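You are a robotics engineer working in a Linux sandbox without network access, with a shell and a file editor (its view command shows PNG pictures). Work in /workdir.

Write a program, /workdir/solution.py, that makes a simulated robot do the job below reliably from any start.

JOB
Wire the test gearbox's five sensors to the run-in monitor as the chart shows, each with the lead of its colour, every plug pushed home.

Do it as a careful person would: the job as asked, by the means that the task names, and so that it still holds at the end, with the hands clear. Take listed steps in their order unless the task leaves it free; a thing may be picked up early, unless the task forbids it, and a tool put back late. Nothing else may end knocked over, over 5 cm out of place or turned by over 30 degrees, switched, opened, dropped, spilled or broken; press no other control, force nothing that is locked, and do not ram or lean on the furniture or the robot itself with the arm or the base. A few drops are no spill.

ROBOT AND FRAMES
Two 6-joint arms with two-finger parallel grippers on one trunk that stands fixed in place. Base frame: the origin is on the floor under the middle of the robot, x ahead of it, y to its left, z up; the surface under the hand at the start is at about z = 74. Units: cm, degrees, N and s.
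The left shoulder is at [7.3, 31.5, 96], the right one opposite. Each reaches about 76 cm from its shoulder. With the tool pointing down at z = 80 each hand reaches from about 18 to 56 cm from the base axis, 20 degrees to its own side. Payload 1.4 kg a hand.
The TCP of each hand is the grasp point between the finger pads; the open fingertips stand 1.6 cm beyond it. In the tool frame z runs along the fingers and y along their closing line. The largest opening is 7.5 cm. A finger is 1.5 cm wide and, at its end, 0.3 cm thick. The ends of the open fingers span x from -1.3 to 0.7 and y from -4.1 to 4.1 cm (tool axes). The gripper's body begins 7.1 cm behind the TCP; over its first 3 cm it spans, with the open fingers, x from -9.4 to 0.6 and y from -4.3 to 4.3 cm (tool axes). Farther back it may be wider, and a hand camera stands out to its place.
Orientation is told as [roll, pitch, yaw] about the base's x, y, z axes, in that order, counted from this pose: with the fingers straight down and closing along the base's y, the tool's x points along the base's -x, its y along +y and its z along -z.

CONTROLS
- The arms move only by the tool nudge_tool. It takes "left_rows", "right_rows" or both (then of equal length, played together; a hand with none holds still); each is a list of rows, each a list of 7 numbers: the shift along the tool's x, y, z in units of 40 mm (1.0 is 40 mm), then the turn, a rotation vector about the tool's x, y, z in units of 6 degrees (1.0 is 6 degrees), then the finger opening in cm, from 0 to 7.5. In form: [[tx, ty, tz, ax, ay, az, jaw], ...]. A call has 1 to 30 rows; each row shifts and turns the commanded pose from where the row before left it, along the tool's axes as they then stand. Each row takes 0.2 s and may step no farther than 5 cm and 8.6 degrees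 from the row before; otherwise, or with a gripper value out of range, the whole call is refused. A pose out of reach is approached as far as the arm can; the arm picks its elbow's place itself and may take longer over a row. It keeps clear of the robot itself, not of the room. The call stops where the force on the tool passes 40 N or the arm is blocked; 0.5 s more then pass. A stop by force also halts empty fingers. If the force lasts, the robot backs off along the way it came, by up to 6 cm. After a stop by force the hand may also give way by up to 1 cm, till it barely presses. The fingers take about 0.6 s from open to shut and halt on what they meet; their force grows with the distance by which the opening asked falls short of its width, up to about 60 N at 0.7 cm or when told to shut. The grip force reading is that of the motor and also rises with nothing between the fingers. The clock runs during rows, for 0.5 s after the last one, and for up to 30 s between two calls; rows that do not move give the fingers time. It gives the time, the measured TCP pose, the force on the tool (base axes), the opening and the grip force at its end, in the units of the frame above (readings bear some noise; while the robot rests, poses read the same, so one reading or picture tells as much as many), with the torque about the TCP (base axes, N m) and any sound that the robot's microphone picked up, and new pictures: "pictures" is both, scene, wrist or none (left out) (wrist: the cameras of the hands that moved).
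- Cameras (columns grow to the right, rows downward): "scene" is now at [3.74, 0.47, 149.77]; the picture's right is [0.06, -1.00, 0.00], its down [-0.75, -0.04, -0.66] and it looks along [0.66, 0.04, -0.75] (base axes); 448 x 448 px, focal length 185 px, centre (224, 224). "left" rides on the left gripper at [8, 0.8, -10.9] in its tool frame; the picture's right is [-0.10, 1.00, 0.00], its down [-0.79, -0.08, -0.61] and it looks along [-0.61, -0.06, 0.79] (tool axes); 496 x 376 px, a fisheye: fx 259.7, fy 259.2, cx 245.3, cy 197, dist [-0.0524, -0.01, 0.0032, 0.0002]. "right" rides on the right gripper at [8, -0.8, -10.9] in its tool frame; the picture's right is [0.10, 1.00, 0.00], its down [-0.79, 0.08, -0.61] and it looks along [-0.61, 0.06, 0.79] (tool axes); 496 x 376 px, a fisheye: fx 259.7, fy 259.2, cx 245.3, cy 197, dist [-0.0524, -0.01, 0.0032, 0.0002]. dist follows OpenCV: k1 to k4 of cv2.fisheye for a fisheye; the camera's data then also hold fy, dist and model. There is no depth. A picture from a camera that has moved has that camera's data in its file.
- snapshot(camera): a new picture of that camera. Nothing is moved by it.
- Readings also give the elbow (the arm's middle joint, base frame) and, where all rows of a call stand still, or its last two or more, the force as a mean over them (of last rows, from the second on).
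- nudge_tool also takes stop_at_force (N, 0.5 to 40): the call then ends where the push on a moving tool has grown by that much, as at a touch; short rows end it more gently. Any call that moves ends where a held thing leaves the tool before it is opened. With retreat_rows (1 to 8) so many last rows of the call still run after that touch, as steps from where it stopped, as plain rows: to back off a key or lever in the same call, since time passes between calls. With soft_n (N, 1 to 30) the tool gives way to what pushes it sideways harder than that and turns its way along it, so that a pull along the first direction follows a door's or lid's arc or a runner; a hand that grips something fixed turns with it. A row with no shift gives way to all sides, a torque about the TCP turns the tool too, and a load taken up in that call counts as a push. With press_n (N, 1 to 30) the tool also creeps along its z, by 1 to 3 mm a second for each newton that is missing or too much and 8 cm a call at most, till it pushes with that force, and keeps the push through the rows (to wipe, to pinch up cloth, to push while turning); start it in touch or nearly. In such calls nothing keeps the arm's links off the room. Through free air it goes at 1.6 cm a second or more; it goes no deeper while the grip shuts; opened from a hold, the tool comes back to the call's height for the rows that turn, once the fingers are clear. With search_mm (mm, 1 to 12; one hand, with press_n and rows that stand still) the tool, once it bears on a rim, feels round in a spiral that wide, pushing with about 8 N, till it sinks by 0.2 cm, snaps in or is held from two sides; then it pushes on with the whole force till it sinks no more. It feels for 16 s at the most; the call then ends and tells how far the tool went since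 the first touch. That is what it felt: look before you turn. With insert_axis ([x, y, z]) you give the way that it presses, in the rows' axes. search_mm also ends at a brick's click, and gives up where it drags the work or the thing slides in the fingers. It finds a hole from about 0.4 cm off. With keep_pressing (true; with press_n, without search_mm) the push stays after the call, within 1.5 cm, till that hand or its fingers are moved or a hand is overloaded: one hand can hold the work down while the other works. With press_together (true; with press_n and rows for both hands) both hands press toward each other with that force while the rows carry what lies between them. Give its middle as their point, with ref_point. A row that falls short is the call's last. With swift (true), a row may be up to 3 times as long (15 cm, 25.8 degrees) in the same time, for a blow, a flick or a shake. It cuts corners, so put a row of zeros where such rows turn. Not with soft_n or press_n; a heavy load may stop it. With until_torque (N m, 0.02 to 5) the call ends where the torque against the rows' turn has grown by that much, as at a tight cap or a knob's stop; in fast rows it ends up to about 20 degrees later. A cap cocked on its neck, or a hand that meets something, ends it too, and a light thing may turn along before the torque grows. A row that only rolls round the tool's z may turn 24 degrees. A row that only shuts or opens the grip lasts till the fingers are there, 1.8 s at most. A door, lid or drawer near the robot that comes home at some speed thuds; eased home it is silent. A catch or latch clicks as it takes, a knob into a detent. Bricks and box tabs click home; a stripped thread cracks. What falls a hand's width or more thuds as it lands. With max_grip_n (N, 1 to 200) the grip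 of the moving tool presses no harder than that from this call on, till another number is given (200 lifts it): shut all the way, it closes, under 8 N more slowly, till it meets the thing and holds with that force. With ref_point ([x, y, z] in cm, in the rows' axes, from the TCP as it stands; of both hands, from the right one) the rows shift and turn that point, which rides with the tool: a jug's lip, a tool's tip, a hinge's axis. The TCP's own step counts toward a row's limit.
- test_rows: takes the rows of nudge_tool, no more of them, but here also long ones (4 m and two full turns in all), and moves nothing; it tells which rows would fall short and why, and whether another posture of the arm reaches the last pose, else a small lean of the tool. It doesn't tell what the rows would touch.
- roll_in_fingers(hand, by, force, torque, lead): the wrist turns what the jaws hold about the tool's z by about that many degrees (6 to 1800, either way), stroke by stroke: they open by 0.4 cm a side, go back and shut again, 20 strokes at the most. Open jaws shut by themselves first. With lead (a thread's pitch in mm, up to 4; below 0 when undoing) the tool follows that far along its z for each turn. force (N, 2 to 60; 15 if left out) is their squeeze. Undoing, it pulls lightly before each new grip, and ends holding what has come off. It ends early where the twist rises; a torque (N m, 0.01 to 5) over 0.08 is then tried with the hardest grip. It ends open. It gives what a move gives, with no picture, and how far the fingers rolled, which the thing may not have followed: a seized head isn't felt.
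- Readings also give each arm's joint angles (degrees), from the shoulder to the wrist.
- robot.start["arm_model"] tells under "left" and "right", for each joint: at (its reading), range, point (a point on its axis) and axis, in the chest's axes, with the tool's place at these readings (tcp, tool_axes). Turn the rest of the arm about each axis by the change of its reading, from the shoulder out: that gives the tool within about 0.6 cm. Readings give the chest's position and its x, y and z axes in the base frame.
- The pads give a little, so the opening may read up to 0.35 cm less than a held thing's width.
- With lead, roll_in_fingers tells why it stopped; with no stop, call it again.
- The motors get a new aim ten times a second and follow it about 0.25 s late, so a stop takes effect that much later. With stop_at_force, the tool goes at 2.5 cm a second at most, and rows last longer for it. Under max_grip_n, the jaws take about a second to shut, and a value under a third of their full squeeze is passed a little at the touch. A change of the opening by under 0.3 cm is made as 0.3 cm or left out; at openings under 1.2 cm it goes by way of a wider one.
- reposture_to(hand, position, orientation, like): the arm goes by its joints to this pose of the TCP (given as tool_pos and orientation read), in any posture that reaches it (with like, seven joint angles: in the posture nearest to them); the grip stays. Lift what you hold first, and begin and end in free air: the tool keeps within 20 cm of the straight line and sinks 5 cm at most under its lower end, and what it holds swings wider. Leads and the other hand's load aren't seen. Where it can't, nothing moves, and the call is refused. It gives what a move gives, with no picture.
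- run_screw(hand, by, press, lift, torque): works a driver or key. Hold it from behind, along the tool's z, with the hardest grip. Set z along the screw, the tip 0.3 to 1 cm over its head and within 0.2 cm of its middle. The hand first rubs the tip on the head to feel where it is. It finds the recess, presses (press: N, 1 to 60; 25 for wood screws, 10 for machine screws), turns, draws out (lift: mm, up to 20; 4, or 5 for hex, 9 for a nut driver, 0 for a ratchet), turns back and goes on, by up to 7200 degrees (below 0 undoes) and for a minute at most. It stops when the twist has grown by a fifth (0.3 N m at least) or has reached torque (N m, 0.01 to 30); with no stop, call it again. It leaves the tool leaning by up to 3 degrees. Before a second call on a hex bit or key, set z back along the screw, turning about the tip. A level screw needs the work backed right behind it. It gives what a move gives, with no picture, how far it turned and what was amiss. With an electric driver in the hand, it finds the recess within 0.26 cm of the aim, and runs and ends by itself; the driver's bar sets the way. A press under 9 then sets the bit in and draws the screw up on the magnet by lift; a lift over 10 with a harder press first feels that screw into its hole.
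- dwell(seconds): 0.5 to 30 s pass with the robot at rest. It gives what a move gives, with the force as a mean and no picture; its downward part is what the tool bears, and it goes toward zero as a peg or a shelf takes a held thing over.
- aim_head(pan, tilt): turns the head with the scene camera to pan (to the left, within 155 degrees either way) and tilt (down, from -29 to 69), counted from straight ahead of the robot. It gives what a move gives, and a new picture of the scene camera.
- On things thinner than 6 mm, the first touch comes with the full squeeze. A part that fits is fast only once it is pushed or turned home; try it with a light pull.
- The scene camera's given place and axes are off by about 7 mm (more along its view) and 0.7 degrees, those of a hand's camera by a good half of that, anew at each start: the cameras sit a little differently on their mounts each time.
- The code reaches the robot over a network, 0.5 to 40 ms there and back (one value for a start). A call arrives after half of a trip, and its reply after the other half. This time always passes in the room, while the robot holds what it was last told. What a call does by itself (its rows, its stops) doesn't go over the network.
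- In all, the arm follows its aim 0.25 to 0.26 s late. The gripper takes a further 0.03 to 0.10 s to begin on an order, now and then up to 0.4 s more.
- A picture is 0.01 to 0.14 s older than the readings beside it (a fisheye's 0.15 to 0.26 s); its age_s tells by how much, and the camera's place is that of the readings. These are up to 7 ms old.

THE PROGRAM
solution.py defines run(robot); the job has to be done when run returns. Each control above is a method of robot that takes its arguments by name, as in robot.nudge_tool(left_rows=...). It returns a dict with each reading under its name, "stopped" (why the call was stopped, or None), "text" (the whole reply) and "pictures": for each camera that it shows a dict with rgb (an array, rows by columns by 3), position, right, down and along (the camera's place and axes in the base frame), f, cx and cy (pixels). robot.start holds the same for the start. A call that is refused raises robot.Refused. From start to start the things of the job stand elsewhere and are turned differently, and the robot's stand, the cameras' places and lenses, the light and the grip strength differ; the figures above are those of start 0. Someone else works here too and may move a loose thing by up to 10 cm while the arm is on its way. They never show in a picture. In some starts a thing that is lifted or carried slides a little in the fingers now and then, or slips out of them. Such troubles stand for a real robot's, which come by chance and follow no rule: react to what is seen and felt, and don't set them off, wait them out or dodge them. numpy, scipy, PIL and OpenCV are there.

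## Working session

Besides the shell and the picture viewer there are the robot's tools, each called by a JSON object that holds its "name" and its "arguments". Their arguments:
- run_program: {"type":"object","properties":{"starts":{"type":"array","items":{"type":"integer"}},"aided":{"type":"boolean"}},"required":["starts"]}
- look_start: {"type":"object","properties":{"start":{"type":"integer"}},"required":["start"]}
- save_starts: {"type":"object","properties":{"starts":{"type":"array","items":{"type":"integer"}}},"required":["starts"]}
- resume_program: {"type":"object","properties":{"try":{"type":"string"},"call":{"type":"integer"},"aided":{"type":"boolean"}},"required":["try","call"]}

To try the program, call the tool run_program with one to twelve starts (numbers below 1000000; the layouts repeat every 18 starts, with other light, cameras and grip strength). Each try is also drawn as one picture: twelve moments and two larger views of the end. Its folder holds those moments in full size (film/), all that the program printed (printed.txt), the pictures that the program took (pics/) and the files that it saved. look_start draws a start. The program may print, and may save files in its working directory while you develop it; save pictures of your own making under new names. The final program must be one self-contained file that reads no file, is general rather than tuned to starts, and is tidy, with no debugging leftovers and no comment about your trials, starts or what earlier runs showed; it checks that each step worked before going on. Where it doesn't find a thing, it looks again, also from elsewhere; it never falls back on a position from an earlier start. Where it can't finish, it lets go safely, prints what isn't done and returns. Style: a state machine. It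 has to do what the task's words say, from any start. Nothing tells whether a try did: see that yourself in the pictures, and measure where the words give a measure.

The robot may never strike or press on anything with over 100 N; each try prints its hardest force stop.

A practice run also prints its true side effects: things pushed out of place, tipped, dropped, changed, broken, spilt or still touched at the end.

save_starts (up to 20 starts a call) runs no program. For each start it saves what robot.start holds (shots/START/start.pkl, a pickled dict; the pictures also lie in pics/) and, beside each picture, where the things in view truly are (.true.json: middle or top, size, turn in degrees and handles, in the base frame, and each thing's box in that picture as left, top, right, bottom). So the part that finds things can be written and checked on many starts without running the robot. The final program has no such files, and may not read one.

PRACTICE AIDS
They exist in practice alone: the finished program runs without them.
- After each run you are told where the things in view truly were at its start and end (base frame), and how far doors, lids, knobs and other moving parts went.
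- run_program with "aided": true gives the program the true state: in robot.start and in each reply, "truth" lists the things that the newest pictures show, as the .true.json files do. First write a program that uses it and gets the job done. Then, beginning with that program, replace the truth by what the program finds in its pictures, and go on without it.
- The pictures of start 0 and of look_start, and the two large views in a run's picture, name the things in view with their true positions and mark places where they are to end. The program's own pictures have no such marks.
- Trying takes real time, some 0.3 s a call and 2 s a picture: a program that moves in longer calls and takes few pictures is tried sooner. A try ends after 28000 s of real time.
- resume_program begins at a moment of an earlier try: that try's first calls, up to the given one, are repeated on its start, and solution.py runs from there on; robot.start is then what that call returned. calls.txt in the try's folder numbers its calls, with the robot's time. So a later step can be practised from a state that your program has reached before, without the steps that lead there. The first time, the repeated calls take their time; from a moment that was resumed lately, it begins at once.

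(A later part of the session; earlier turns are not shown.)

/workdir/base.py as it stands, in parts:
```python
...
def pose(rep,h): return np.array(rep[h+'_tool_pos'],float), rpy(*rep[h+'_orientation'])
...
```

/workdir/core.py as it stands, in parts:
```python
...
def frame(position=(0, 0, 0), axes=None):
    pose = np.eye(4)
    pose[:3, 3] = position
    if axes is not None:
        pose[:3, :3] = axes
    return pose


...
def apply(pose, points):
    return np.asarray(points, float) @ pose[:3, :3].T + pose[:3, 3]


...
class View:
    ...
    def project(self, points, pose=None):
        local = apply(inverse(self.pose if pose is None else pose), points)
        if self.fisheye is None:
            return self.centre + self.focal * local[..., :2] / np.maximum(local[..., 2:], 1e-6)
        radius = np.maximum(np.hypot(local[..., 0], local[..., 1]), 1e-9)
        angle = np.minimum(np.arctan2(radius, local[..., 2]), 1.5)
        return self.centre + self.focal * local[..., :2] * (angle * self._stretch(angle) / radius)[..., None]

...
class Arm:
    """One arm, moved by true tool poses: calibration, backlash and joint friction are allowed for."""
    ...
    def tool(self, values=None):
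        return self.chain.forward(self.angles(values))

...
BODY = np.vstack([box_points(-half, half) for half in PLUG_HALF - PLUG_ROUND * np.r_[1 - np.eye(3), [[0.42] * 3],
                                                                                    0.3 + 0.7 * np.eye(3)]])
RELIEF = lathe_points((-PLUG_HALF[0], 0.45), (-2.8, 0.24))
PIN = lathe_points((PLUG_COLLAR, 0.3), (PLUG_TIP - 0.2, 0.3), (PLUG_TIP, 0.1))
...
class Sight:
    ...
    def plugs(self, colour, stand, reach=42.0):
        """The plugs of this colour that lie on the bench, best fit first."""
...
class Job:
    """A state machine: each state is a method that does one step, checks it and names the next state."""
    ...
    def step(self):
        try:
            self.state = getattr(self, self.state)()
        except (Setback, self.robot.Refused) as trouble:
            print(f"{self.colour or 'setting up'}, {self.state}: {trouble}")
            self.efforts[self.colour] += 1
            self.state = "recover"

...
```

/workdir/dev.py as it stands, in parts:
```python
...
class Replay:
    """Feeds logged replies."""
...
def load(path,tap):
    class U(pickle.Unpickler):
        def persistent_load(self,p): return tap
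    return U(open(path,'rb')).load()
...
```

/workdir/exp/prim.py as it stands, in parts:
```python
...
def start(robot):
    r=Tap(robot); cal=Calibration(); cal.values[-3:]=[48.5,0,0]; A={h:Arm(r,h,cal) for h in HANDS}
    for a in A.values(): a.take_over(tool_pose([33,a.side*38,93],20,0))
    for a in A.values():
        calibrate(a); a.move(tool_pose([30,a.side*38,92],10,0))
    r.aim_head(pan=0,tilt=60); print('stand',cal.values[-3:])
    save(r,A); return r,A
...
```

```bash
cd /workdir; cat > chk1.py <<'EOF'
import pickle,json,glob,time
from core import *
class R: pass
for s in range(18):
    r=R(); r.start=pickle.load(open(f'shots/{s}/start.pkl','rb'))
    T=json.load(open(f'shots/{s}/pics/000_scene.true.json'))['things']
    if s==0: print([(t['name'],t.get('centre'),t.get('yaw'),t.get('size'),t.get('handles')) for t in T if 'plug' not in t['name'] and 'lead' not in t['name']])
EOF
python3 chk1.py; cat tp1.py | head -40
```

```text
[]
from core import *
import pickle,json,time,sys
def draw(im,v,pose,col=(255,0,255)):
    for part in (BODY,RELIEF,PIN):
        px=v.project(apply(pose,part)); cv2.polylines(im,[cv2.convexHull(np.round((px+.5)*SC*16-8).astype(np.int32))],True,col,1,cv2.LINE_AA,4)
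SC=1
if __name__=='__main__':
 ims=[]
 for i in range(18):
  s=pickle.load(open(f'shots/{i}/start.pkl','rb'))
  for h in HANDS[:1]:
    v=View(s['pictures'][h]); t0=time.time(); S=Sight(v); im=v.rgb.copy(); stand=level_pose([48,0,74],0); o=f'{i}{h[0]} '
    for c in COLOURS[4:]:
        for fit,filled,p in S.plugs(c,stand):
            draw(im,v,p); o+=f'{c[0]}({p[0,3]:.0f},{p[1,3]:.0f},{heading_of(p):.0f}|{fit:.2f},{filled:.2f}) '
    print(o,round(time.time()-t0,1)); ims.append(im[::-1,::-1][40:340])
 cv2.imwrite('v/m.png',np.vstack([np.hstack(ims[i:i+4]) for i in range(0,16,4)])[...,::-1])
```

{"name": "run_program", "arguments": {"starts": [0], "aided": true}}

```text
start 0: the program ran to its end; ended at 1668 s after 1115 calls; force stops 9, the hardest at 40 N; side effects: none; picture: runs/022_start0/film.png
truly, at the start (base frame, cm): yellow lead middle [55.6, -32.2, 74.3]; yellow plug middle [37.6, -28.8, 74.7], turned -81.0 degrees; yellow plug middle [38.4, -33.5, 74.7], turned -81.0 degrees; red lead middle [65.4, 47.9, 74.3]; red plug middle [47.8, 51.6, 74.7], turned -94.0 degrees; red plug middle [47.4, 46.8, 74.7], turned -94.0 degrees; blue lead middle [52.2, -49.5, 74.3]; blue plug middle [35.9, -41.8, 74.7], turned -108.0 degrees; blue plug middle [34.4, -46.4, 74.7], turned -108.0 degrees; green lead middle [52.2, 36.1, 74.3]; green plug middle [35.5, 40.1, 74.7], turned -109.0 degrees; green plug middle [33.9, 35.6, 74.7], turned -109.0 degrees; white lead middle [54.3, 56.7, 74.3]; white plug middle [36.5, 59.9, 74.7], turned -92.0 degrees; white plug middle [36.3, 55.1, 74.7], turned -92.0 degrees
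truly, at the end (base frame, cm): yellow lead middle [26.3, -12.1, 57.0]; yellow plug middle [26.4, -10.3, 27.0], turned -10.0 degrees; yellow plug middle [40.6, -20.1, 74.7], turned -42.0 degrees; red lead middle [35.0, 7.2, 78.1]; red plug middle [48.0, 22.6, 79.0], turned -90.0 degrees; red plug middle [48.0, -8.2, 79.0], turned -125.0 degrees; blue lead middle [36.8, -1.7, 78.0]; blue plug middle [48.0, 17.2, 79.0], turned 107.0 degrees; blue plug middle [48.0, -18.6, 79.0], turned -90.0 degrees; green lead middle [30.9, 2.9, 75.2]; green plug middle [45.9, 1.7, 74.9], turned 107.0 degrees; green plug middle [48.0, 11.6, 79.0], turned -50.0 degrees; white lead middle [31.8, 0.4, 76.5]; white plug middle [48.0, 6.0, 79.0], turned -90.0 degrees; white plug middle [42.4, -5.7, 74.9], turned 151.0 degrees
 something outside); the commanded pose is now the measured one
429 blue, take_plug: stopped in row 1 (right hand): the force on the tool passed its limit at 40 N (the readings are from after the stop); the commanded pose is now the measured one
470 blue, lay_out: the plug slipped out
539 blue, push: stopped in row 9 (right hand): the force on the tool passed its limit at 40 N (the readings are from after the stop); the commanded pose is now the measured one
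553 blue, push: stopped in row 10 (right hand): the arm was blocked; the commanded pose is now the measured one
656 blue, push: stopped in row 9 (right hand): the arm was blocked; the commanded pose is now the measured one
671 blue, push: stopped in row 10 (left hand): the arm was blocked; the commanded pose is now the measured one
685 blue, push: stopped in row 10 (left hand): the arm was blocked; the commanded pose is now the measured one
704 green, take_plug: the fingers did not get the plug alone
726 green, take_plug: the fingers did not get the plug alone
741 green, take_plug: the fingers did not get the plug alone
757 green, take_plug: the fingers did not get the plug alone
775 green, take_plug: the fingers did not get the plug alone
831 green, push: stopped in row 10 (left hand): the arm was blocked; the commanded pose is now the measured one
845 green, push: stopped in row 10 (left hand): the arm was blocked; the commanded pose is now the measured one
876 green, push: stopped in row 8 (left hand): the force on the tool passed its limit at 40 N (the readings are from after the stop); the commanded pose is now the measured one
881 green, push: the plug is not in its socket
893 green, take_plug: the plug is not between the fingers
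908 green, take_plug: the plug is not between the fingers
920 green, take_plug: the plug is not between the fingers
932 green, take_plug: the plug is not between the fingers
966 green, push: the plug is not in its socket
978 green, take_plug: the plug is not between the fingers
990 green, take_plug: the plug is not between the fingers
999 red, take_plug: the plug cannot be gripped as it lies
1057 red, push: stopped in row 8 (left hand): the force on the tool passed its limit at 40 N (the readings are from after the stop); the commanded pose is now the measured one
1071 red, push: stopped in row 11 (left hand): the arm was blocked; the commanded pose is now the measured one
END None 7 {'yellow': 14, 'red': 2, 'blue': 5, 'green': 14, 'white': 5, None: 0} 1115 calls 1552 s
```

```bash
cd /workdir; cut -c1-190 runs/022_start0/dev.txt | head -130
```

```text
21 calibrated left 5 22.00 [48.45 -3.31 -0.59]
24 survey 34.00 {red:[<50.3,51.1,74.75,174>,<49.9,46.3,74.75,175>] green:[<37.7,39.4,74.75,160>,<36.1,34.9,74.75,160>] white:[<39.0,59.5,74.75,177>,<38.8,54.8,74.75,177>]}
27 survey 52.00 {red:[<50.2,46.7,74.75,176>] green:[<37.5,39.7,74.75,160>,<35.8,35.3,74.75,161>] white:[<38.7,60.0,74.75,177>,<38.5,55.1,74.75,176>]}
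46 calibrated right 5 22.00 [48.18 -3.26 -0.95]
49 survey -24.00 {yellow:[<38.8,-28.5,74.75,-170>,<39.5,-33.2,74.75,-171>] blue:[<36.8,-42.2,74.75,162>,<35.2,-46.6,74.75,163>]}
52 survey -42.00 {yellow:[<39.1,-34.0,74.75,-172>,<38.3,-29.4,74.75,-172>] blue:[<34.9,-47.4,74.75,161>,<36.3,-42.9,74.75,161>]}
53 lead yellow [[-99.00,yellow],[2.43,red],[1.37,blue],[1.83,green],[1.05,white]]
56 survey -25.88 {yellow:[<39.6,-33.3,74.75,-170>,<38.9,-28.7,74.75,-171>]}
59 hover <39.1,-28.8,74.75,-173> 0.70 0.00
62 low <40.3,-28.6,74.65,-174> 0.58  T [37.6, -28.8, 74.7]/-171/90 [38.4, -33.5, 74.7]/-171/90
67 !! yellow, take_plug: stopped in row 1 (right hand): the force on the tool passed its limit at 40 N (the readings are from after the stop); the commanded pose is now the measured one
73 survey -20.55 {yellow:[<38.9,-28.8,74.75,-170>,<39.5,-33.3,74.75,-171>]}
76 hover <39.2,-29.1,74.75,-172> 0.69 0.00
79 low <40.5,-28.8,74.59,-173> 0.60  T [37.7, -29.1, 74.7]/-170/90 [38.4, -33.5, 74.7]/-171/90
84 !! yellow, take_plug: stopped in row 1 (right hand): the force on the tool passed its limit at 40 N (the readings are from after the stop); the commanded pose is now the measured one
90 survey -20.73 {yellow:[<39.8,-28.7,74.75,-169>,<39.5,-33.2,74.75,-171>]}
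93 hover <40.1,-28.9,74.75,-170> 0.70 0.00
96 low <41.4,-28.7,74.60,-172> 0.58  T [38.6, -29.0, 74.7]/-169/90 [38.4, -33.5, 74.7]/-171/90
101 !! yellow, take_plug: stopped in row 1 (right hand): the force on the tool passed its limit at 40 N (the readings are from after the stop); the commanded pose is now the measured one
107 survey -20.57 {yellow:[<40.4,-28.7,74.75,-168>,<39.4,-33.2,74.75,-171>]}
110 hover <40.7,-29.0,74.75,-170> 0.68 0.00
113 low <42.0,-28.7,74.65,-172> 0.58  T [39.3, -29.0, 74.7]/-167/90 [38.4, -33.5, 74.7]/-171/90
116 gripped 1.32 [-0.    0.02  0.07] False False
116 spot <37.9,-23.1,74.75,-83> None 0.71
118 hung
119 over spot  T [30.7, -28.2, 133.2]/-175/35 [40.3, -24.9, 81.1]/-30/12
121 laid  T [28.4, -9.5, 107.5]/-135/79 [37.5, -29.7, 74.7]/69/90
124 set down  T [34.7, 15.2, 74.7]/-124/90 [36.8, -28.5, 74.7]/60/90
128 survey -25.00 {yellow:[<37.0,-27.4,74.75,-120>]}
132 hover <37.5,-29.4,74.75,-121> 0.74 24.00
132 !! yellow, take_plug: the plug cannot be gripped as it lies
139 survey -19.28 {yellow:[<37.0,-27.2,74.75,-120>]}
143 hover <37.4,-29.7,74.75,-122> 0.71 24.00
143 !! yellow, take_plug: the plug cannot be gripped as it lies
150 survey -19.12 {yellow:[<37.1,-27.2,74.75,-120>]}
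154 hover <37.4,-29.5,74.75,-121> 0.73 24.00
154 !! yellow, take_plug: the plug cannot be gripped as it lies
161 survey -19.12 {yellow:[<37.0,-27.2,74.75,-121>]}
165 hover <37.4,-29.6,74.75,-122> 0.72 24.00
165 !! yellow, take_plug: the plug cannot be gripped as it lies
172 survey -19.12 {yellow:[<37.0,-27.2,74.75,-120>]}
176 hover <37.4,-29.7,74.75,-121> 0.72 24.00
176 !! yellow, take_plug: the plug cannot be gripped as it lies
183 survey -19.12 {yellow:[<37.0,-27.2,74.75,-120>]}
187 hover <37.4,-29.7,74.75,-121> 0.71 24.00
187 !! yellow, take_plug: the plug cannot be gripped as it lies
194 survey -19.08 {yellow:[<37.0,-27.2,74.75,-121>]}
198 hover <37.4,-29.5,74.75,-122> 0.73 24.00
198 !! yellow, take_plug: the plug cannot be gripped as it lies
205 survey -19.07 {yellow:[<37.0,-27.2,74.75,-121>]}
209 hover <37.3,-29.6,74.75,-122> 0.72 24.00
209 !! yellow, take_plug: the plug cannot be gripped as it lies
216 survey -19.08 {yellow:[<37.1,-27.2,74.75,-121>]}
220 hover <37.4,-29.6,74.75,-122> 0.72 24.00
220 !! yellow, take_plug: the plug cannot be gripped as it lies
227 survey -19.10 {yellow:[<37.1,-27.2,74.75,-121>]}
231 hover <37.3,-29.6,74.75,-122> 0.71 24.00
231 !! yellow, take_plug: the plug cannot be gripped as it lies
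234 lead white [[3.58,red],[1.29,blue],[1.79,green],[1.03,white]]
237 survey 52.00 {white:[<38.7,59.6,74.75,176>,<38.6,54.8,74.75,176>]}
240 hover <38.5,55.5,74.75,176> 0.72 0.00
243 low <39.5,55.3,74.54,178> 0.71  T [36.5, 59.9, 74.7]/-182/90 [36.3, 55.1, 74.7]/-182/90
248 gripped 1.37 [0.12 0.04 0.26] False False
248 spot <38.6,22.9,74.75,81> None 0.44
249 !! white, lay_out: the plug slipped out
255 survey 52.00 {white:[<36.5,56.8,74.75,165>,<38.6,59.7,74.75,178>]}
258 hover <36.8,57.1,74.75,164> 0.73 0.00
261 low <38.2,56.7,74.36,168> 0.69  T [36.5, 59.9, 74.7]/-181/90 [34.5, 57.3, 74.7]/-194/90
262 !! white, take_plug: stopped in row 3 (left hand): the force on the tool passed its limit at 40 N (the readings are from after the stop); the commanded pose is now the measured one
268 survey 52.00 {white:[<36.5,56.9,74.75,165>,<38.7,59.8,74.75,178>]}
271 hover <36.7,57.1,74.75,165> 0.73 0.00
274 low <38.1,56.7,74.53,168> 0.72  T [36.5, 59.9, 74.7]/-181/90 [34.5, 57.3, 74.7]/-194/90
279 gripped 1.37 [-0.21  0.14  0.31] False False
279 spot <38.6,22.9,74.75,81> None 0.44
281 hung
282 over spot  T [41.3, 19.8, 81.6]/-10/9 [31.8, 28.2, 133.7]/-184/36
284 laid  T [37.8, 28.7, 74.7]/-1/90 [28.7, 9.2, 107.9]/-223/79
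287 set down  T [39.3, 28.2, 74.7]/-87/90 [35.4, -15.2, 74.7]/-39/90
291 survey 21.00 {white:[<39.8,26.3,74.75,92>]}
294 hover <39.3,27.1,74.75,88> 0.84 12.00
297 low <39.4,27.1,74.61,87> 0.92  T [39.4, 28.3, 74.7]/-91/90 [29.7, 17.7, 74.8]/39/87
302 gripped 1.40 [0.14 0.09 0.24] True True
302 spot <42.1,50.8,74.75,74> 4 1.05
304 hung
305 over spot  T [46.0, 58.2, 144.4]/-146/160 [45.0, 55.3, 81.5]/21/29
307 laid  T [39.6, 31.9, 116.9]/-176/112 [38.3, 46.1, 75.5]/-84/104
311 aim [5,6,4,7,3,8,2,1,0] 1.40 0.77 [ 0.27 -0.12 -0.26] -20.93 <40.8,6.0,76.91,-1>  T [40.3, 6.1, 77.1]/-181/91 [45.4, 42.1, 74.7]/-153/90
318 before [-0.04 -0.11  0.13]
319 entered 0.51 [1.11 0.02 0.44] [-14.8   2.5   4.3]
327 before [ 0.2   0.06 -0.1 ]
328 entered 0.57 [ 1.17 -0.05  0.37] [-16.7   3.4   5.1]
331 before [-0.23 -0.05  0.03]
332 entered 1.60 [2.21 0.26 0.29] [-7.6  1.7 -1. ]
333 !! white, push: stopped in row 9 (left hand): the force on the tool passed its limit at 40 N (the readings are from after the stop); the commanded pose is now the measured one
333 pushed -0.12 [-0.6 -2.4  2. ]
337 seat 4 [-0.52  0.03  0.01] 0.86
337 released [3,2,1,5,6,7] -0.52  T [47.4, 6.0, 79.0]/-180/91 [45.3, 42.0, 74.7]/-161/90
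341 seat 4 [-0.56  0.04  0.  ] 0.87
347 !! white, push: stopped in row 11 (left hand): the arm was blocked; the commanded pose is now the measured one
347 pushed 0.49 [-1.2 -1.4 -0.1]
351 seat 4 [0.05 0.02 0.  ] 0.88
351 released [5,6,7,3,2,1] 0.05  T [48.0, 6.0, 79.0]/-180/91 [45.3, 42.0, 74.7]/-162/90
355 survey 49.01 {white:[<43.7,41.6,74.75,-170>]}
358 hover <43.9,42.1,74.75,-169> 0.84 0.00
361 low <44.3,42.0,74.50,-169> 0.82  T [45.3, 42.0, 74.7]/-162/90
366 gripped 1.40 [-0.17 -0.02  0.13] False False
366 placing <42.0,48.8,74.75,111>
369 set down  T [42.9, 47.8, 74.8]/-221/90
373 survey 47.00 {}
376 survey 52.00 {}
379 survey 36.00 {}
382 survey 56.00 {white:[<49.5,51.7,74.75,-9>]}
385 hover <51.8,51.4,74.75,-7> 0.65 0.00
388 hover <51.9,51.6,74.75,-11> 0.64 0.00
391 low <49.6,51.9,75.98,-9> 0.95  T [50.3, 51.5, 76.3]/-181/90
396 gripped 1.43 [-0.18  0.14 -0.08] True True
400 aim [5,6,7,9] 1.43 0.86 [ 0.14 -0.11  0.13] 1.23 <41.5,-24.0,77.28,-1>  T [48.0, 6.0, 79.0]/-180/91 [41.0, -23.7, 77.5]/-183/89
407 before [ 0.02  0.29 -0.11]
408 entered 1.08 [1.68 0.42 0.54] [-14.9   8.6   2.8]
409 !! white, push: stopped in row 8 (left hand): the arm was blocked (hand on something outside); the commanded pose is now the measured one
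409 pushed -1.89 [-4.2  2.1 -0.2]
413 seat 9 [ 2.56  0.   -0.  ] 0.92
413 released [5,6,7,8] 2.56  T [48.0, 6.0, 79.0]/-180/90 [44.6, -21.7, 76.0]/46/75
414 lead blue [[5.23,red],[0.41,blue],[3.42,green]]
418 survey -39.33 {blue:[<36.3,-43.1,74.75,161>,<34.9,-47.6,74.75,161>]}
421 hover <35.3,-48.0,74.75,161> 0.72 0.00
424 low <36.5,-48.4,74.64,163> 0.53  T [35.9, -41.8, 74.7]/-198/90 [34.4, -46.4, 74.7]/-198/90
429 !! blue, take_plug: stopped in row 1 (right hand): the force on the tool passed its limit at 40 N (the readings are from after the stop); the commanded pose is now the measured one
435 survey -39.47 {blue:[<36.4,-42.8,74.75,161>,<35.3,-48.5,74.75,164>]}
438 hover <37.0,-43.3,74.75,161> 0.71 0.00
```

```bash
cd /workdir; cut -c1-200 runs/022_start0/dev.txt | tail -n +131 | sed 's/the commanded pose is now.*//; s/(the readings are from after the stop)//'
```

```text
441 low <38.2,-43.6,74.80,161> 0.49  T [35.9, -41.8, 74.7]/-198/90 [34.8, -47.7, 74.7]/-195/90
446 gripped 1.37 [-1.1   0.4  -0.14] False False
446 spot <48.6,-41.3,74.75,-58> None 0.43
448 hung
449 over spot  T [45.9, -42.5, 132.8]/-197/38 [59.6, -44.2, 80.8]/-16/5
451 laid  T [30.1, -25.5, 108.1]/-169/78 [53.8, -44.5, 74.7]/10/90
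454 set down  T [33.8, 6.7, 76.2]/-238/72 [55.0, -43.7, 74.7]/-249/90
458 survey -33.00 {blue:[<53.0,-42.8,74.75,-70>]}
461 hover <53.1,-43.1,74.75,-68> 0.81 12.00
464 low <53.6,-43.7,74.27,-69> 0.90  T [33.4, 5.4, 75.4]/90/68 [55.0, -43.7, 74.7]/-249/90
469 gripped 1.43 [-0.11 -0.19  0.3 ] True True
469 spot <48.5,-47.3,74.75,-58> 8 1.10
470 !! blue, lay_out: the plug slipped out
476 survey 6.18 {blue:[<35.4,6.0,74.75,175>]}
479 hover <37.3,6.0,74.75,173> 0.69 0.00
482 hover <36.7,6.1,74.75,171> 0.69 0.00
485 low <35.2,6.0,76.06,174> 0.83  T [33.1, 6.1, 75.2]/68/72 [60.9, -40.1, 74.7]/-228/90
490 gripped 1.40 [-0.21  0.07 -0.06] False False
490 spot <44.5,-45.3,74.75,-66> None 0.13
492 hung
493 over spot  T [42.0, -46.8, 133.1]/66/21 [44.3, -52.9, 81.9]/-73/1
495 laid  T [29.2, -27.4, 107.5]/-261/61 [42.4, -55.2, 74.7]/-2/90
498 set down  T [34.0, 0.4, 74.8]/15/90 [43.1, -52.7, 74.7]/-268/90
502 survey -37.00 {blue:[<41.7,-51.6,74.75,-89>]}
505 hover <41.5,-52.2,74.75,-89> 0.79 0.00
508 low <41.5,-52.5,74.55,-89> 0.86  T [34.0, 0.4, 74.8]/15/90 [43.1, -52.7, 74.7]/-268/90
513 gripped 1.40 [ 0.02 -0.12  0.23] True True
513 spot <52.5,-47.4,74.75,-52> 8 0.76
515 hung
516 over spot  T [54.7, -51.3, 82.9]/-32/42 [59.4, -52.0, 144.4]/-201/162
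518 laid  T [50.6, -43.0, 74.7]/-8/82 [44.0, -31.3, 116.5]/-182/114
522 aim [8,6,5] 1.40 0.95 [0.01 0.12 0.09] -4.74 <40.8,-18.9,77.14,-1>  T [52.0, -41.9, 74.7]/-101/90 [40.8, -18.6, 77.3]/-180/92
524 before [ 0.    0.03 -0.01]
525 entered 0.40 [ 0.99 -0.05 -0.21] [-15.5  -1.2   4.6]
532 before [0.25 0.07 0.03]
533 entered 0.39 [ 0.98 -0.35  0.15] [-19.3  -3.2   8.1]
537 before [0.11 0.03 0.02]
538 entered 1.36 [ 1.95 -0.55  0.12] [-10.9  -1.9   0.6]
539 !! blue, push: stopped in row 9 (right hand): the force on the tool passed its limit at 40 N ; 
539 pushed -0.81 [-2.5  1.7  2.2]
543 seat 8 [-1.2  -0.02  0.01] 0.99
543 released [7,6,5] -1.20  T [52.2, -41.8, 74.7]/-85/90 [47.0, -18.6, 79.0]/-180/91
547 seat 8 [-1.23 -0.    0.01] 0.99
553 !! blue, push: stopped in row 10 (right hand): the arm was blocked; 
553 pushed 0.20 [ 0.5  2.2 -0.8]
557 seat 8 [-0.29 -0.04  0.01] 0.99
557 released [7,6,5] -0.29  T [52.2, -41.8, 74.7]/-85/90 [48.0, -18.6, 79.0]/-180/91
561 survey -38.98 {blue:[<51.2,-41.1,74.75,-109>]}
564 hover <51.2,-41.0,74.75,-109> 0.68 0.00
567 low <51.5,-39.8,74.43,-104> 0.65  T [52.2, -41.8, 74.7]/-85/90 [48.0, -18.6, 79.0]/-180/91
571 gripped 1.40 [-0.03 -0.13  0.04] False False
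571 placing <44.5,-47.3,74.75,-111>
574 set down  T [46.2, -49.9, 74.9]/-106/90 [48.0, -18.6, 79.0]/-180/91
578 survey -39.00 {blue:[<45.6,-48.9,74.75,-106>]}
581 hover <45.0,-49.5,74.75,-107> 0.81 0.00
584 low <45.0,-49.8,74.45,-108> 0.90  T [46.2, -49.9, 74.9]/-106/90 [48.0, -18.6, 79.0]/-180/91
589 gripped 1.43 [ 0.04 -0.25  0.34] True True
593 aim [5,6,3,2,1,0] 1.40 0.93 [-0.08  0.13  0.2 ] -9.39 <42.0,16.2,76.82,-1>  T [41.4, 16.4, 77.2]/-11/92 [48.0, -18.6, 79.0]/-180/91
600 before [0.28 0.06 0.15]
601 entered 0.21 [ 0.8  -0.41  0.27] [-16.6  -7.3   2.5]
609 before [ 0.51 -0.05 -0.25]
610 entered 0.40 [ 0.99 -0.81 -0.48] [-15.1  -6.5   0.2]
618 before [ 0.17 -0.62 -0.57]
619 entered 0.48 [ 1.06 -1.48 -0.53] [-15.3  -7.3   1.7]
627 before [ 0.17 -0.48 -0.39]
628 entered 0.47 [ 1.06 -0.92  0.12] [-14.5  -7.    2.7]
636 before [ 0.17 -0.01  0.11]
637 entered 0.48 [ 1.05 -1.17 -0.66] [-14.1  -6.9  -0.8]
645 before [ 0.38 -0.24 -0.41]
646 entered 0.52 [ 1.1  -1.04 -0.42] [-14.3  -6.3   0.9]
654 before [0.37 0.13 0.09]
655 entered 1.52 [ 2.11 -0.33  0.37] [-11.5  -4.9  -0.3]
656 !! blue, push: stopped in row 9 (right hand): the arm was blocked; 
656 pushed -0.78 [0.  2.8 2.2]
660 seat 2 [-1.2  -0.09 -0.01] 0.98
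660 released [3,1,5,0] -1.20  T [46.8, 17.2, 79.0]/1/90 [48.0, -18.6, 79.0]/-180/90
665 seat 2 [-1.18 -0.06 -0.02] 0.99
671 !! blue, push: stopped in row 10 (left hand): the arm was blocked; 
671 pushed -0.34 [ 2.7 -1.7 -2.6]
675 seat 2 [-1.08 -0.02 -0.  ] 0.97
675 released [0,1,3] -1.08  T [46.9, 17.2, 79.0]/-85/90 [48.0, -18.6, 79.0]/-180/90
679 seat 2 [-1.07 -0.02 -0.  ] 0.97
685 !! blue, push: stopped in row 10 (left hand): the arm was blocked; 
685 pushed 0.40 [ 7.4 -2.1 -8.9]
689 seat 2 [-0.11  0.    0.01] 0.98
689 released [0,1,3] -0.11  T [48.0, 17.2, 79.0]/-131/91 [48.0, -18.6, 79.0]/-180/90
690 lead green [[5.23,red],[3.42,green]]
693 survey 37.87 {green:[<37.3,33.2,74.75,153>]}
696 hover <36.2,32.2,74.75,161> 0.54 0.00
699 low <37.3,32.4,74.82,175> 0.66  T [35.6, 34.0, 74.7]/-206/90 [34.2, 32.5, 74.7]/-197/90
704 !! green, take_plug: the fingers did not get the plug alone
710 survey 31.31 {green:[<37.4,32.8,74.75,157>]}
713 hover <36.7,33.0,74.75,-180> 0.47 0.00
716 hover <37.3,33.0,74.75,155> 0.56 0.00
719 hover <36.4,32.1,74.75,163> 0.55 0.00
722 low <37.2,32.2,74.75,180> 0.59  T [35.9, 33.8, 74.7]/-202/90 [34.4, 32.2, 74.7]/-195/90
726 !! green, take_plug: the fingers did not get the plug alone
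732 survey 30.98 {green:[<36.5,31.3,74.75,164>]}
735 hover <36.5,31.7,74.75,165> 0.53 0.00
738 low <37.8,31.7,74.70,-179> 0.62  T [36.2, 33.4, 74.7]/-199/90 [34.7, 31.8, 74.7]/-191/90
741 !! green, take_plug: the fingers did not get the plug alone
747 survey 29.40 {green:[<36.8,30.9,74.75,168>]}
750 hover <36.7,31.4,74.75,168> 0.53 0.00
753 low <38.1,31.5,74.68,-176> 0.66  T [36.5, 33.0, 74.7]/-198/90 [34.9, 31.4, 74.7]/-189/90
757 !! green, take_plug: the fingers did not get the plug alone
763 survey 29.05 {green:[<38.4,31.8,74.75,166>]}
766 hover <37.2,31.0,74.75,174> 0.53 0.00
769 low <38.2,31.1,74.62,-169> 0.59  T [37.0, 32.5, 74.7]/-193/90 [35.1, 30.9, 74.7]/-185/90
775 !! green, take_plug: the fingers did not get the plug alone
781 survey 29.90 {green:[<39.0,31.4,74.75,169>]}
784 hover <40.2,31.4,74.75,165> 0.53 0.00
787 low <40.9,31.2,74.17,164> 0.58  T [36.9, 32.0, 74.7]/-189/90 [35.1, 30.5, 74.7]/-185/90
792 gripped 1.40 [-0.98  0.15  0.23] False False
792 spot <46.1,48.7,74.75,65> None 0.02
794 hung
795 over spot  T [41.6, 50.5, 133.1]/-153/39 [53.5, 60.6, 81.2]/50/9
797 laid  T [28.3, 30.6, 108.9]/-183/78 [49.0, 45.5, 74.7]/4/90
800 set down  T [37.8, -3.4, 74.9]/-104/77 [48.5, 45.9, 74.8]/62/90
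804 survey 47.00 {green:[<47.8,44.2,74.75,62>]}
807 hover <48.0,44.5,74.75,63> 0.83 0.00
810 low <48.2,44.8,74.45,62> 0.89  T [37.8, -3.4, 74.9]/-104/77 [48.5, 45.9, 74.8]/56/90
815 gripped 1.40 [ 0.19 -0.19  0.2 ] True True
815 spot <46.1,48.7,74.75,65> 3 0.17
817 hung
818 over spot  T [50.9, 56.9, 81.8]/-249/25 [50.8, 55.2, 144.9]/-62/163
820 laid  T [45.7, 47.3, 74.8]/4/90 [40.8, 30.7, 117.1]/-90/114
824 aim [0,1,3,5,6,7] 1.40 0.86 [ 0.07 -0.04  0.18] -3.53 <41.4,11.7,77.17,-1>  T [45.8, 45.8, 74.7]/1/83 [40.9, 11.8, 77.5]/-93/94
829 before [-0.04 -0.   -0.06]
830 entered 1.06 [ 1.66  0.27 -0.25] [-6.6  0.2 -1.3]
831 !! green, push: stopped in row 10 (left hand): the arm was blocked; 
831 pushed -0.89 [-3.3 -2.1  1.9]
835 seat 3 [-1.2   0.06 -0.  ] 0.97
835 released [0,1,5,6] -1.20  T [45.8, 45.8, 74.7]/1/83 [46.7, 11.6, 79.0]/-120/90
839 seat 3 [-1.22  0.05  0.  ] 0.97
845 !! green, push: stopped in row 10 (left hand): the arm was blocked; 
845 pushed 0.43 [-0.5 -0.3  0.9]
849 seat 3 [-0.01  0.03  0.01] 0.98
849 released [5,1,0] -0.01  T [45.8, 45.8, 74.7]/1/83 [48.0, 11.6, 79.0]/-125/91
853 survey 46.99 {green:[<44.3,45.7,74.75,-1>]}
856 hover <44.3,46.1,74.75,0> 0.74 0.00
859 low <44.7,46.0,74.46,-0> 0.79  T [45.8, 45.8, 74.7]/1/83 [48.0, 11.6, 79.0]/-125/91
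864 gripped 1.40 [0.46 0.3  0.49] True True
867 aim [5,6,7,1] 1.40 0.95 [-0.13  0.    0.26] 7.27 <41.2,-2.9,76.84,-0>  T [40.8, -2.8, 76.9]/1/80 [48.0, 11.6, 79.0]/-130/91
874 before [0.35 0.05 0.12]
875 entered 1.14 [1.74 0.07 0.41] [-13.3   3.    1.8]
876 !! green, push: stopped in row 8 (left hand): the force on the tool passed its limit at 40 N ; 
876 pushed -1.79 [-1.3 -1.9  1.7]
880 seat 5 [ 8.23 -0.08  0.01] 0.00
880 released [6,7] None  T [40.9, -7.9, 74.9]/38/78 [48.0, 11.6, 79.0]/-133/91
881 !! green, push: the plug is not in its socket
887 survey 5.00 {green:[<40.4,-7.0,74.75,-67>]}
890 hover <40.4,-7.9,74.75,-59> 0.69 0.00
893 low <40.7,-8.5,74.74,-60> 0.33  T [40.9, -7.9, 74.9]/38/78 [48.0, 11.6, 79.0]/-133/91
893 !! green, take_plug: the plug is not between the fingers
899 survey -8.85 {green:[<40.7,-6.9,74.75,-72>]}
902 hover <40.3,-7.9,74.75,-56> 0.66 0.00
905 hover <40.7,-7.9,74.75,-63> 0.72 0.00
908 low <40.9,-8.1,74.80,-63> 0.34  T [40.9, -7.9, 74.9]/38/78 [48.0, 11.6, 79.0]/-133/91
908 !! green, take_plug: the plug is not between the fingers
914 survey -8.68 {green:[<40.8,-6.8,74.75,-72>]}
917 hover <40.3,-7.9,74.75,-58> 0.65 0.00
920 low <40.6,-8.2,74.85,-57> 0.43  T [40.9, -7.9, 74.9]/38/78 [48.0, 11.6, 79.0]/-133/91
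920 !! green, take_plug: the plug is not between the fingers
926 survey -8.62 {green:[<40.8,-6.8,74.75,-72>]}
929 hover <40.3,-8.0,74.75,-59> 0.65 0.00
932 low <40.5,-8.3,74.90,-60> 0.29  T [40.9, -7.9, 74.9]/38/78 [48.0, 11.6, 79.0]/-133/91
932 !! green, take_plug: the plug is not between the fingers
938 survey -8.62 {green:[<40.8,-6.8,74.75,-72>]}
941 hover <40.3,-8.0,74.75,-59> 0.67 0.00
944 low <40.6,-8.0,74.99,-55> 0.52  T [40.9, -7.9, 74.9]/38/78 [48.0, 11.6, 79.0]/-133/91
949 gripped 1.40 [-0.05  0.13  0.06] True True
952 aim [1,0,5,7] 1.40 0.75 [ 0.16 -0.27  0.25] 8.32 <41.2,-2.8,77.00,-1>  T [40.1, -2.7, 77.1]/88/78 [48.0, 11.6, 79.0]/-135/91
959 before [-0.17 -0.03  0.07]
960 entered 1.86 [2.47 0.34 0.63] [-10.2   3.7   1.5]
961 pushed -1.19 [-10.5   4.4   6.9]
965 seat 5 [ 8.33 -0.12  0.01] 0.00
965 released [6,7] None  T [45.4, -3.0, 74.9]/1/77 [48.0, 11.6, 79.0]/-137/91
966 !! green, push: the plug is not in its socket
972 survey 0.00 {green:[<44.6,-2.7,74.75,-33>]}
975 hover <44.7,-3.1,74.75,-37> 0.56 0.00
978 low <46.0,-4.1,74.02,-28> 0.37  T [45.4, -3.0, 74.9]/1/77 [48.0, 11.6, 79.0]/-137/91
978 !! green, take_plug: the plug is not between the fingers
984 survey 5.55 {green:[<44.5,-2.8,74.75,-33>]}
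987 hover <44.7,-3.1,74.75,-39> 0.56 0.00
990 low <46.2,-4.1,73.98,-33> 0.01  T [45.4, -3.0, 74.9]/1/77 [48.0, 11.6, 79.0]/-137/91
990 !! green, take_plug: the plug is not between the fingers
993 lead red [[2.90,red]]
996 survey 45.01 {red:[<45.5,33.1,74.75,89>]}
999 hover <45.7,33.1,74.75,89> 0.82 24.00
999 !! red, take_plug: the plug cannot be gripped as it lies
1005 survey 31.33 {red:[<45.9,33.1,74.75,89>]}
1008 hover <45.5,32.8,74.75,90> 0.65 0.00
1011 low <45.6,31.9,74.94,90> 0.46  T [42.7, -23.7, 74.7]/-147/90 [45.8, 34.9, 74.7]/-269/90
1014 gripped 1.40 [-0.    0.01  0.03] False False
1014 spot <50.0,48.7,74.75,57> None 0.01
1016 hung
1017 over spot  T [60.7, 55.5, 82.2]/-32/22 [46.8, 50.3, 133.0]/-156/35
1019 laid  T [48.3, 45.7, 74.7]/-59/90 [30.2, 31.5, 108.2]/-178/75
1022 set down  T [48.6, 45.7, 74.7]/-68/90 [34.7, -0.2, 76.7]/-78/75
1026 survey 47.00 {}
1029 survey 52.00 {}
1032 survey 36.00 {red:[<50.0,43.6,74.75,72>]}
1035 hover <49.9,44.1,74.75,72> 0.84 0.00
1038 low <49.9,44.2,74.55,71> 0.94  T [50.3, 45.7, 74.7]/-106/90 [43.8, 16.8, 74.8]/90/90
1043 gripped 1.43 [ 0.06 -0.06  0.13] True True
1043 spot <50.0,48.7,74.75,57> 1 1.44
1045 hung
1046 over spot  T [55.4, 54.7, 145.5]/-154/162 [53.0, 58.9, 82.7]/-13/20
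1048 laid  T [42.7, 32.1, 117.3]/-175/113 [45.0, 45.9, 74.7]/-91/90
1052 aim [0,1,5] 1.40 0.93 [-0.03 -0.01  0.07] -1.84 <41.5,22.6,77.07,-1>  T [41.1, 22.7, 77.3]/-180/92 [42.2, 45.3, 74.8]/-179/90
1055 before [ 0.04  0.03 -0.06]
1056 entered 1.10 [ 1.7   0.22 -0.1 ] [-8.5  0.6 -0.8]
1057 !! red, push: stopped in row 8 (left hand): the force on the tool passed its limit at 40 N ; 
1057 pushed -0.46 [ 2.9 -0.9 -2. ]
1061 seat 1 [-0.47  0.05 -0.  ] 0.98
1061 released [0] -0.47  T [47.7, 22.6, 79.0]/-180/91 [42.2, 45.2, 74.8]/-154/90
1065 seat 1 [-0.43  0.02  0.  ] 0.97
1071 !! red, push: stopped in row 11 (left hand): the arm was blocked; 
1071 pushed 0.23 [ 6.8 -0.9 -9.6]
1075 seat 1 [-0.15  0.03  0.  ] 0.98
1075 released [0] -0.15  T [48.0, 22.6, 79.0]/-180/91 [42.2, 45.3, 74.8]/-154/90
1079 survey 46.99 {red:[<40.8,45.2,74.75,0>]}
1082 hover <40.5,45.5,74.75,0> 0.80 0.00
1085 low <40.7,45.5,74.50,0> 0.90  T [48.0, 22.6, 79.0]/-180/91 [42.2, 45.3, 74.8]/-154/90
1088 gripped 1.40 [-0.11 -0.13  0.04] True True
1091 aim [5,6] 1.40 0.96 [-0.1   0.    0.01] 1.43 <41.6,-8.2,77.34,-1>  T [48.0, 22.6, 79.0]/-180/91 [41.6, -8.1, 77.2]/-118/91
1098 before [-0.16  0.13  0.07]
1099 entered 0.35 [ 0.95 -0.18  0.46] [-16.7   5.3   3.7]
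1107 before [0.21 0.06 0.01]
1108 entered 1.61 [2.21 0.26 0.08] [-10.    4.3  -0.7]
1109 pushed 0.17 [-4.   2.8  0.4]
1113 seat 6 [-0.11  0.05  0.01] 0.98
1113 released [5,7] -0.11  T [48.0, 22.6, 79.0]/-180/91 [48.0, -8.2, 79.0]/-215/90
```

```bash
cd /workdir; cat > harvest.py <<'EOF'
# harvest.py RUN... : replays states offline and stores the locals at each log point -> data/RUN.pkl
import sys,glob,pickle,os,copy
sys.path[:0]=['/workdir','/workdir/exp']
from core import *
import core
from dev import *
os.makedirs('data',exist_ok=True)
for run in sys.argv[1:]:
    R=Replay(f'runs/{run}'); out=[]; views=[]
    look=Arm.look
    def spy(self):
        v=look(self); v.n=R.n; v.truth=R.truth; views.append(v); return v
    Arm.look=spy
    def log(self,*w):
        if w[0] in('low','aim','seat','hover','survey'):
            L=sys._getframe(1).f_locals
            out.append(dict(tag=w[0],n=R.n,colour=self.colour,views=views[-2:],words=w[1:],tool=self.arm.tool(),hand=self.arm.hand,forward=getattr(self,'forward',None),
               held=getattr(self,'held',None),stand=self.bench.stand,socket=self.socket,seen=L.get('seen'),width=self.arm.width,roll=getattr(self,'roll',0),truth=plugs(R,self.colour or '')))
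    Job.log=log; core.print=lambda *a:None
    for ck in sorted(glob.glob(f'runs/{run}/ck/*.pkl')):
        if not any(k in ck for k in('take_plug','aim','push')): continue
        R.n=int(os.path.basename(ck)[:4]); job=load(ck,R)
        try: job.step()
        except EOFError as e: print(ck,e)
    Arm.look=look
    pickle.dump(out,open(f'data/{run}.pkl','wb')); print(run,len(out))
EOF
time python3 harvest.py 022_start0
cat > show.py <<'EOF'
import sys,pickle
from core import *
def crop(v,pose,poses=(),half=40,sc=4,gamma=.6,txt=''):
    c=v.project(pose[:3,3]); c=np.round(c)
    im=cv2.getRectSubPix(v.rgb,(2*half+1,2*half+1),tuple(map(float,c))); im=(255*(im/255.)**gamma).astype(np.uint8)
    im=cv2.resize(im,None,fx=sc,fy=sc,interpolation=cv2.INTER_CUBIC)
    for p,col in poses:
        for part in (BODY,RELIEF,PIN):
            px=(v.project(apply(p,part))-c+half+.5)*sc-.5
            cv2.polylines(im,[cv2.convexHull(np.round(px*16).astype(np.int32))],True,col,1,cv2.LINE_AA,4)
    im=np.ascontiguousarray(im[::-1,::-1,::-1]); cv2.putText(im,txt,(3,14),0,.5,(0,255,255)); return im
def sheet(ims,cols,name='v/m.png'):
    ims=list(ims)
    while len(ims)%cols: ims.append(0*ims[0])
    cv2.imwrite(name,np.vstack([np.hstack(ims[i:i+cols]) for i in range(0,len(ims),cols)]))
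EOF
python3 - <<'EOF'
import sys; sys.path.insert(0,'/workdir')
from show import *
D=pickle.load(open('data/022_start0.pkl','rb')); ims=[]
for d in D:
    if d['tag']=='low' and d['n'] in (62,243,424,464,567,584,699,859,893,1085,391,1011):
        for v in d['views']: ims.append(crop(v,d['seen'],[(d['words'][0],(255,0,255))],txt=str(d['n'])))
sheet(ims,6)
EOF
```

```text
022_start0 116
real	0m14.973s
user	0m13.975s
sys	0m1.031s
```

View /workdir/v/m.png

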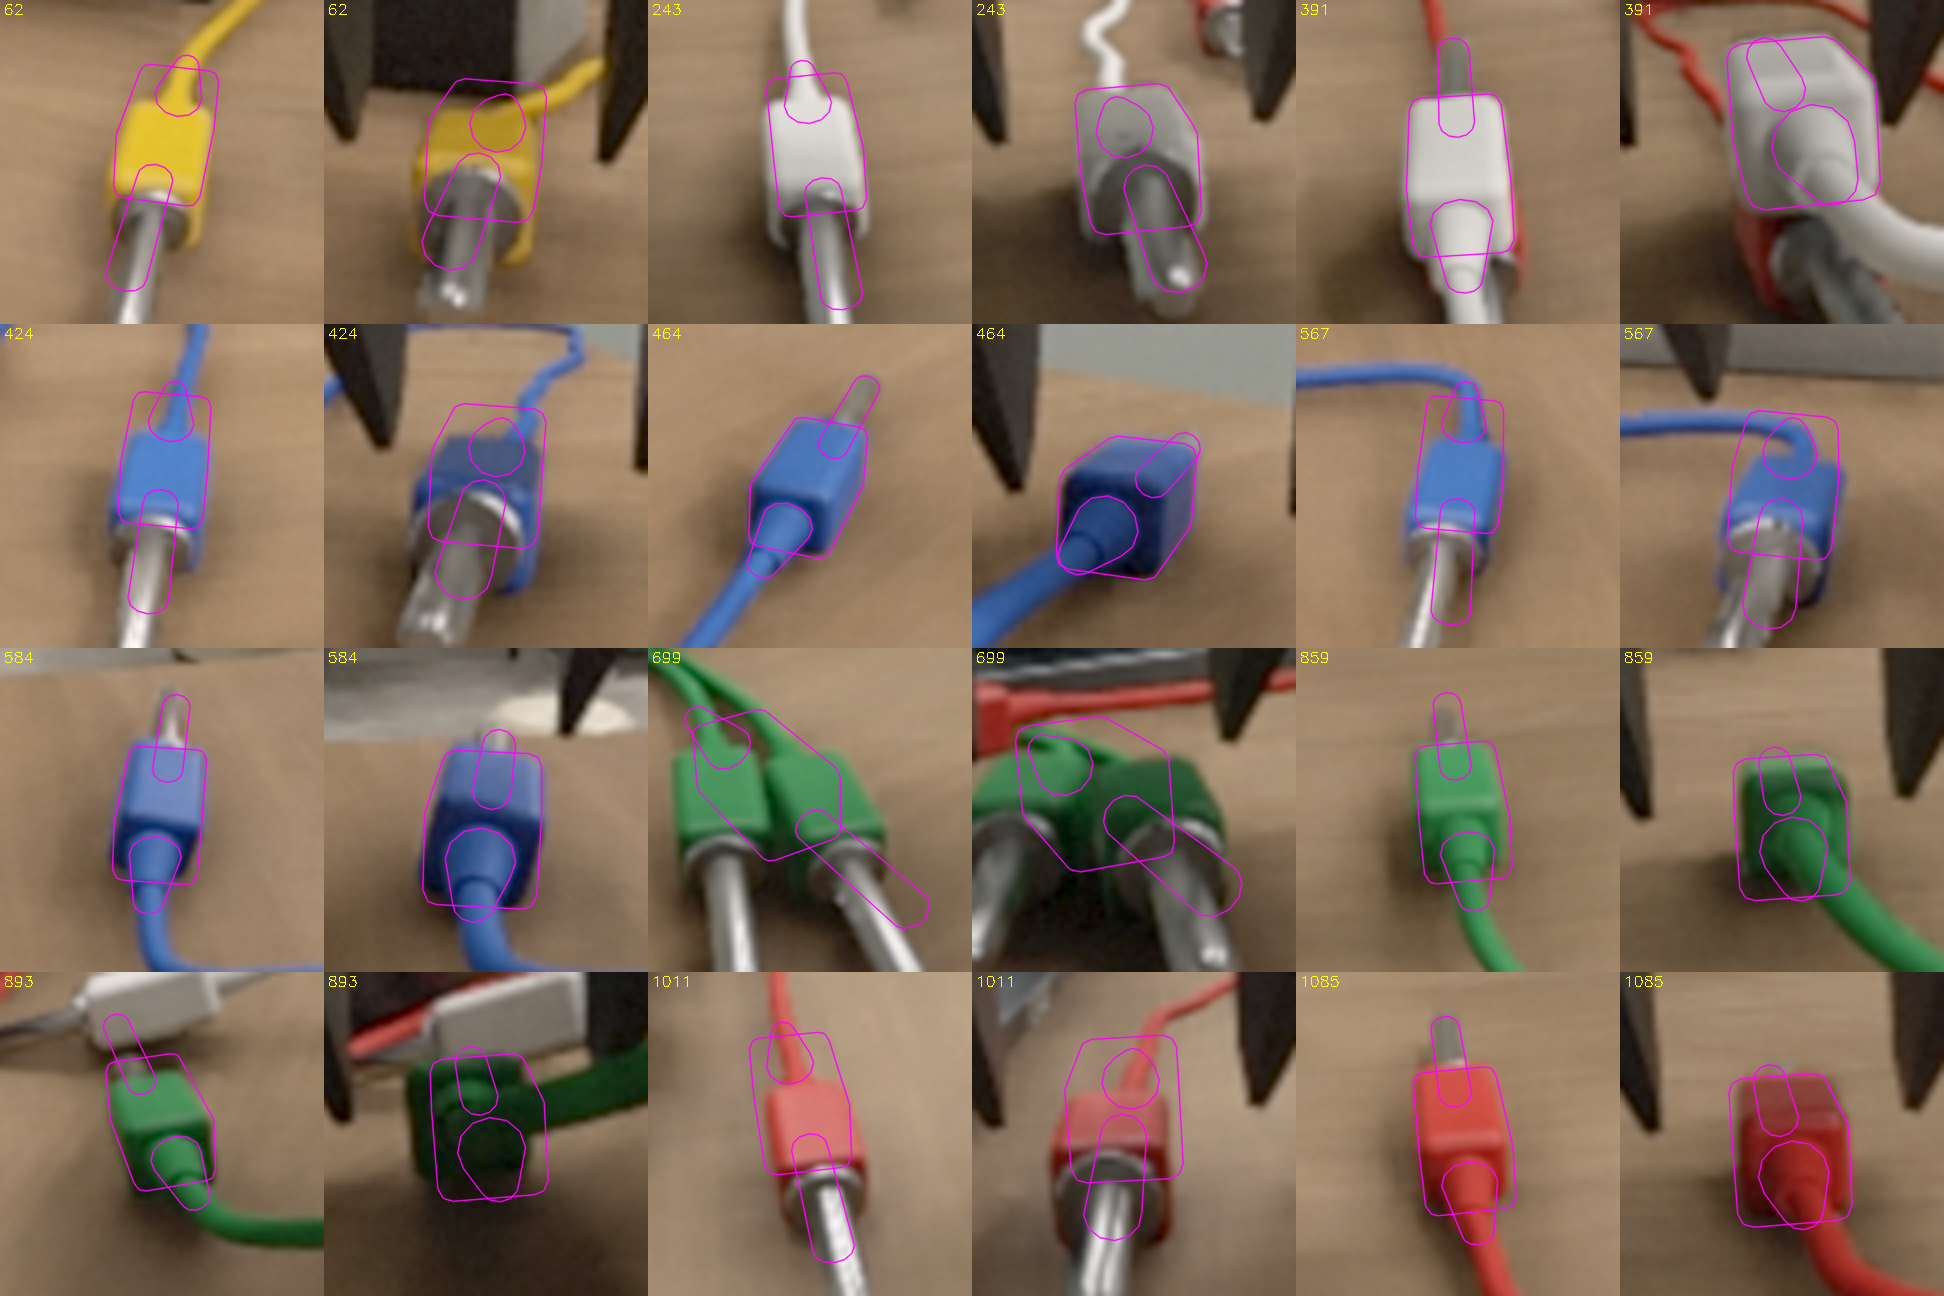

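```bash
cd /workdir; python3 - <<'EOF'
import sys; sys.path.insert(0,'/workdir')
from show import *
D=pickle.load(open('data/022_start0.pkl','rb')); ims=[]
for d in D:
    if d['tag']=='aim':
        v=d['views'][-1]; e=d['tool']@d['held']; w=d['words']
        f=e@frame(w[3],rot([0,w[4],0]))
        t=min(d['truth'],key=lambda t:np.linalg.norm(t['centre']-e[:3,3]))
        pit=lambda p: round(float(np.degrees(np.arcsin(p[2,0]))),1)
        print(d['n'],d['colour'],d['hand'],d['roll'],'exp',apply(e,[1.6,0,0]).round(2),pit(e),'fit',apply(f,[1.6,0,0]).round(2),pit(f),'true',t['centre'],t['tilt']-90,'socket',apply(d['stand'],[0,SOCKET_Y[d['socket']],5]).round(2))
        ims.append(crop(v,e,[],txt=str(d['n']))); ims.append(crop(v,e,[(f,(255,0,255))],txt=str(d['n'])))
for d in D:
    if d['tag']=='seat' and d['n'] in (337,351,413,543,557,660):
        v=d['views'][-1]; home=d['stand']@frame([-1.6,SOCKET_Y[d['socket']],5])
        ims.append(crop(v,home,[(home@frame(d['words'][1]),(255,0,255))],txt=str(d['n'])))
sheet(ims,6)
EOF
```

```text
311 white left -0.0 exp [40.8   6.05 76.91] -0.1 fit [40.96  5.93 77.22] 20.8 true [40.3, 6.1, 77.1] 1 socket [48.3   5.76 79.  ]
400 white left -20.0 exp [ 41.47 -23.96  77.28] -2.2 fit [ 41.62 -24.04  77.4 ] -3.4 true [41.0, -23.7, 77.5] -1 socket [ 47.87 -24.12  79.  ]
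522 blue right 0.0 exp [ 40.8  -18.86  77.14] 0.2 fit [ 40.8  -18.74  77.36] 4.9 true [40.8, -18.6, 77.3] 2 socket [ 47.95 -18.93  79.  ]
593 blue right 10.0 exp [42.   16.18 76.82] 1.1 fit [41.89 16.24 77.29] 10.4 true [41.4, 16.4, 77.2] 2 socket [48.52 16.87 79.  ]
824 green left -0.0 exp [41.42 11.65 77.17] 1.2 fit [41.48 11.61 77.45] 4.7 true [40.9, 11.8, 77.5] 4 socket [48.42 11.29 79.  ]
867 green left -0.0 exp [41.2  -2.93 76.84] -2.5 fit [41.06 -2.92 76.9 ] -9.7 true [40.8, -2.8, 76.9] -10 socket [48.17 -3.3  79.  ]
952 green left -0.0 exp [41.17 -2.8  77.  ] -0.3 fit [41.31 -3.07 77.01] -8.6 true [40.1, -2.7, 77.1] -12 socket [48.15 -3.28 79.  ]
1052 red left -0.0 exp [41.48 22.55 77.07] 0.7 fit [41.44 22.54 77.18] 2.5 true [41.1, 22.7, 77.3] 2 socket [48.55 22.31 79.  ]
1091 red left -0.0 exp [41.64 -8.23 77.34] 0.6 fit [41.54 -8.23 77.31] -0.9 true [41.6, -8.1, 77.2] 1 socket [48.06 -8.47 79.  ]
```

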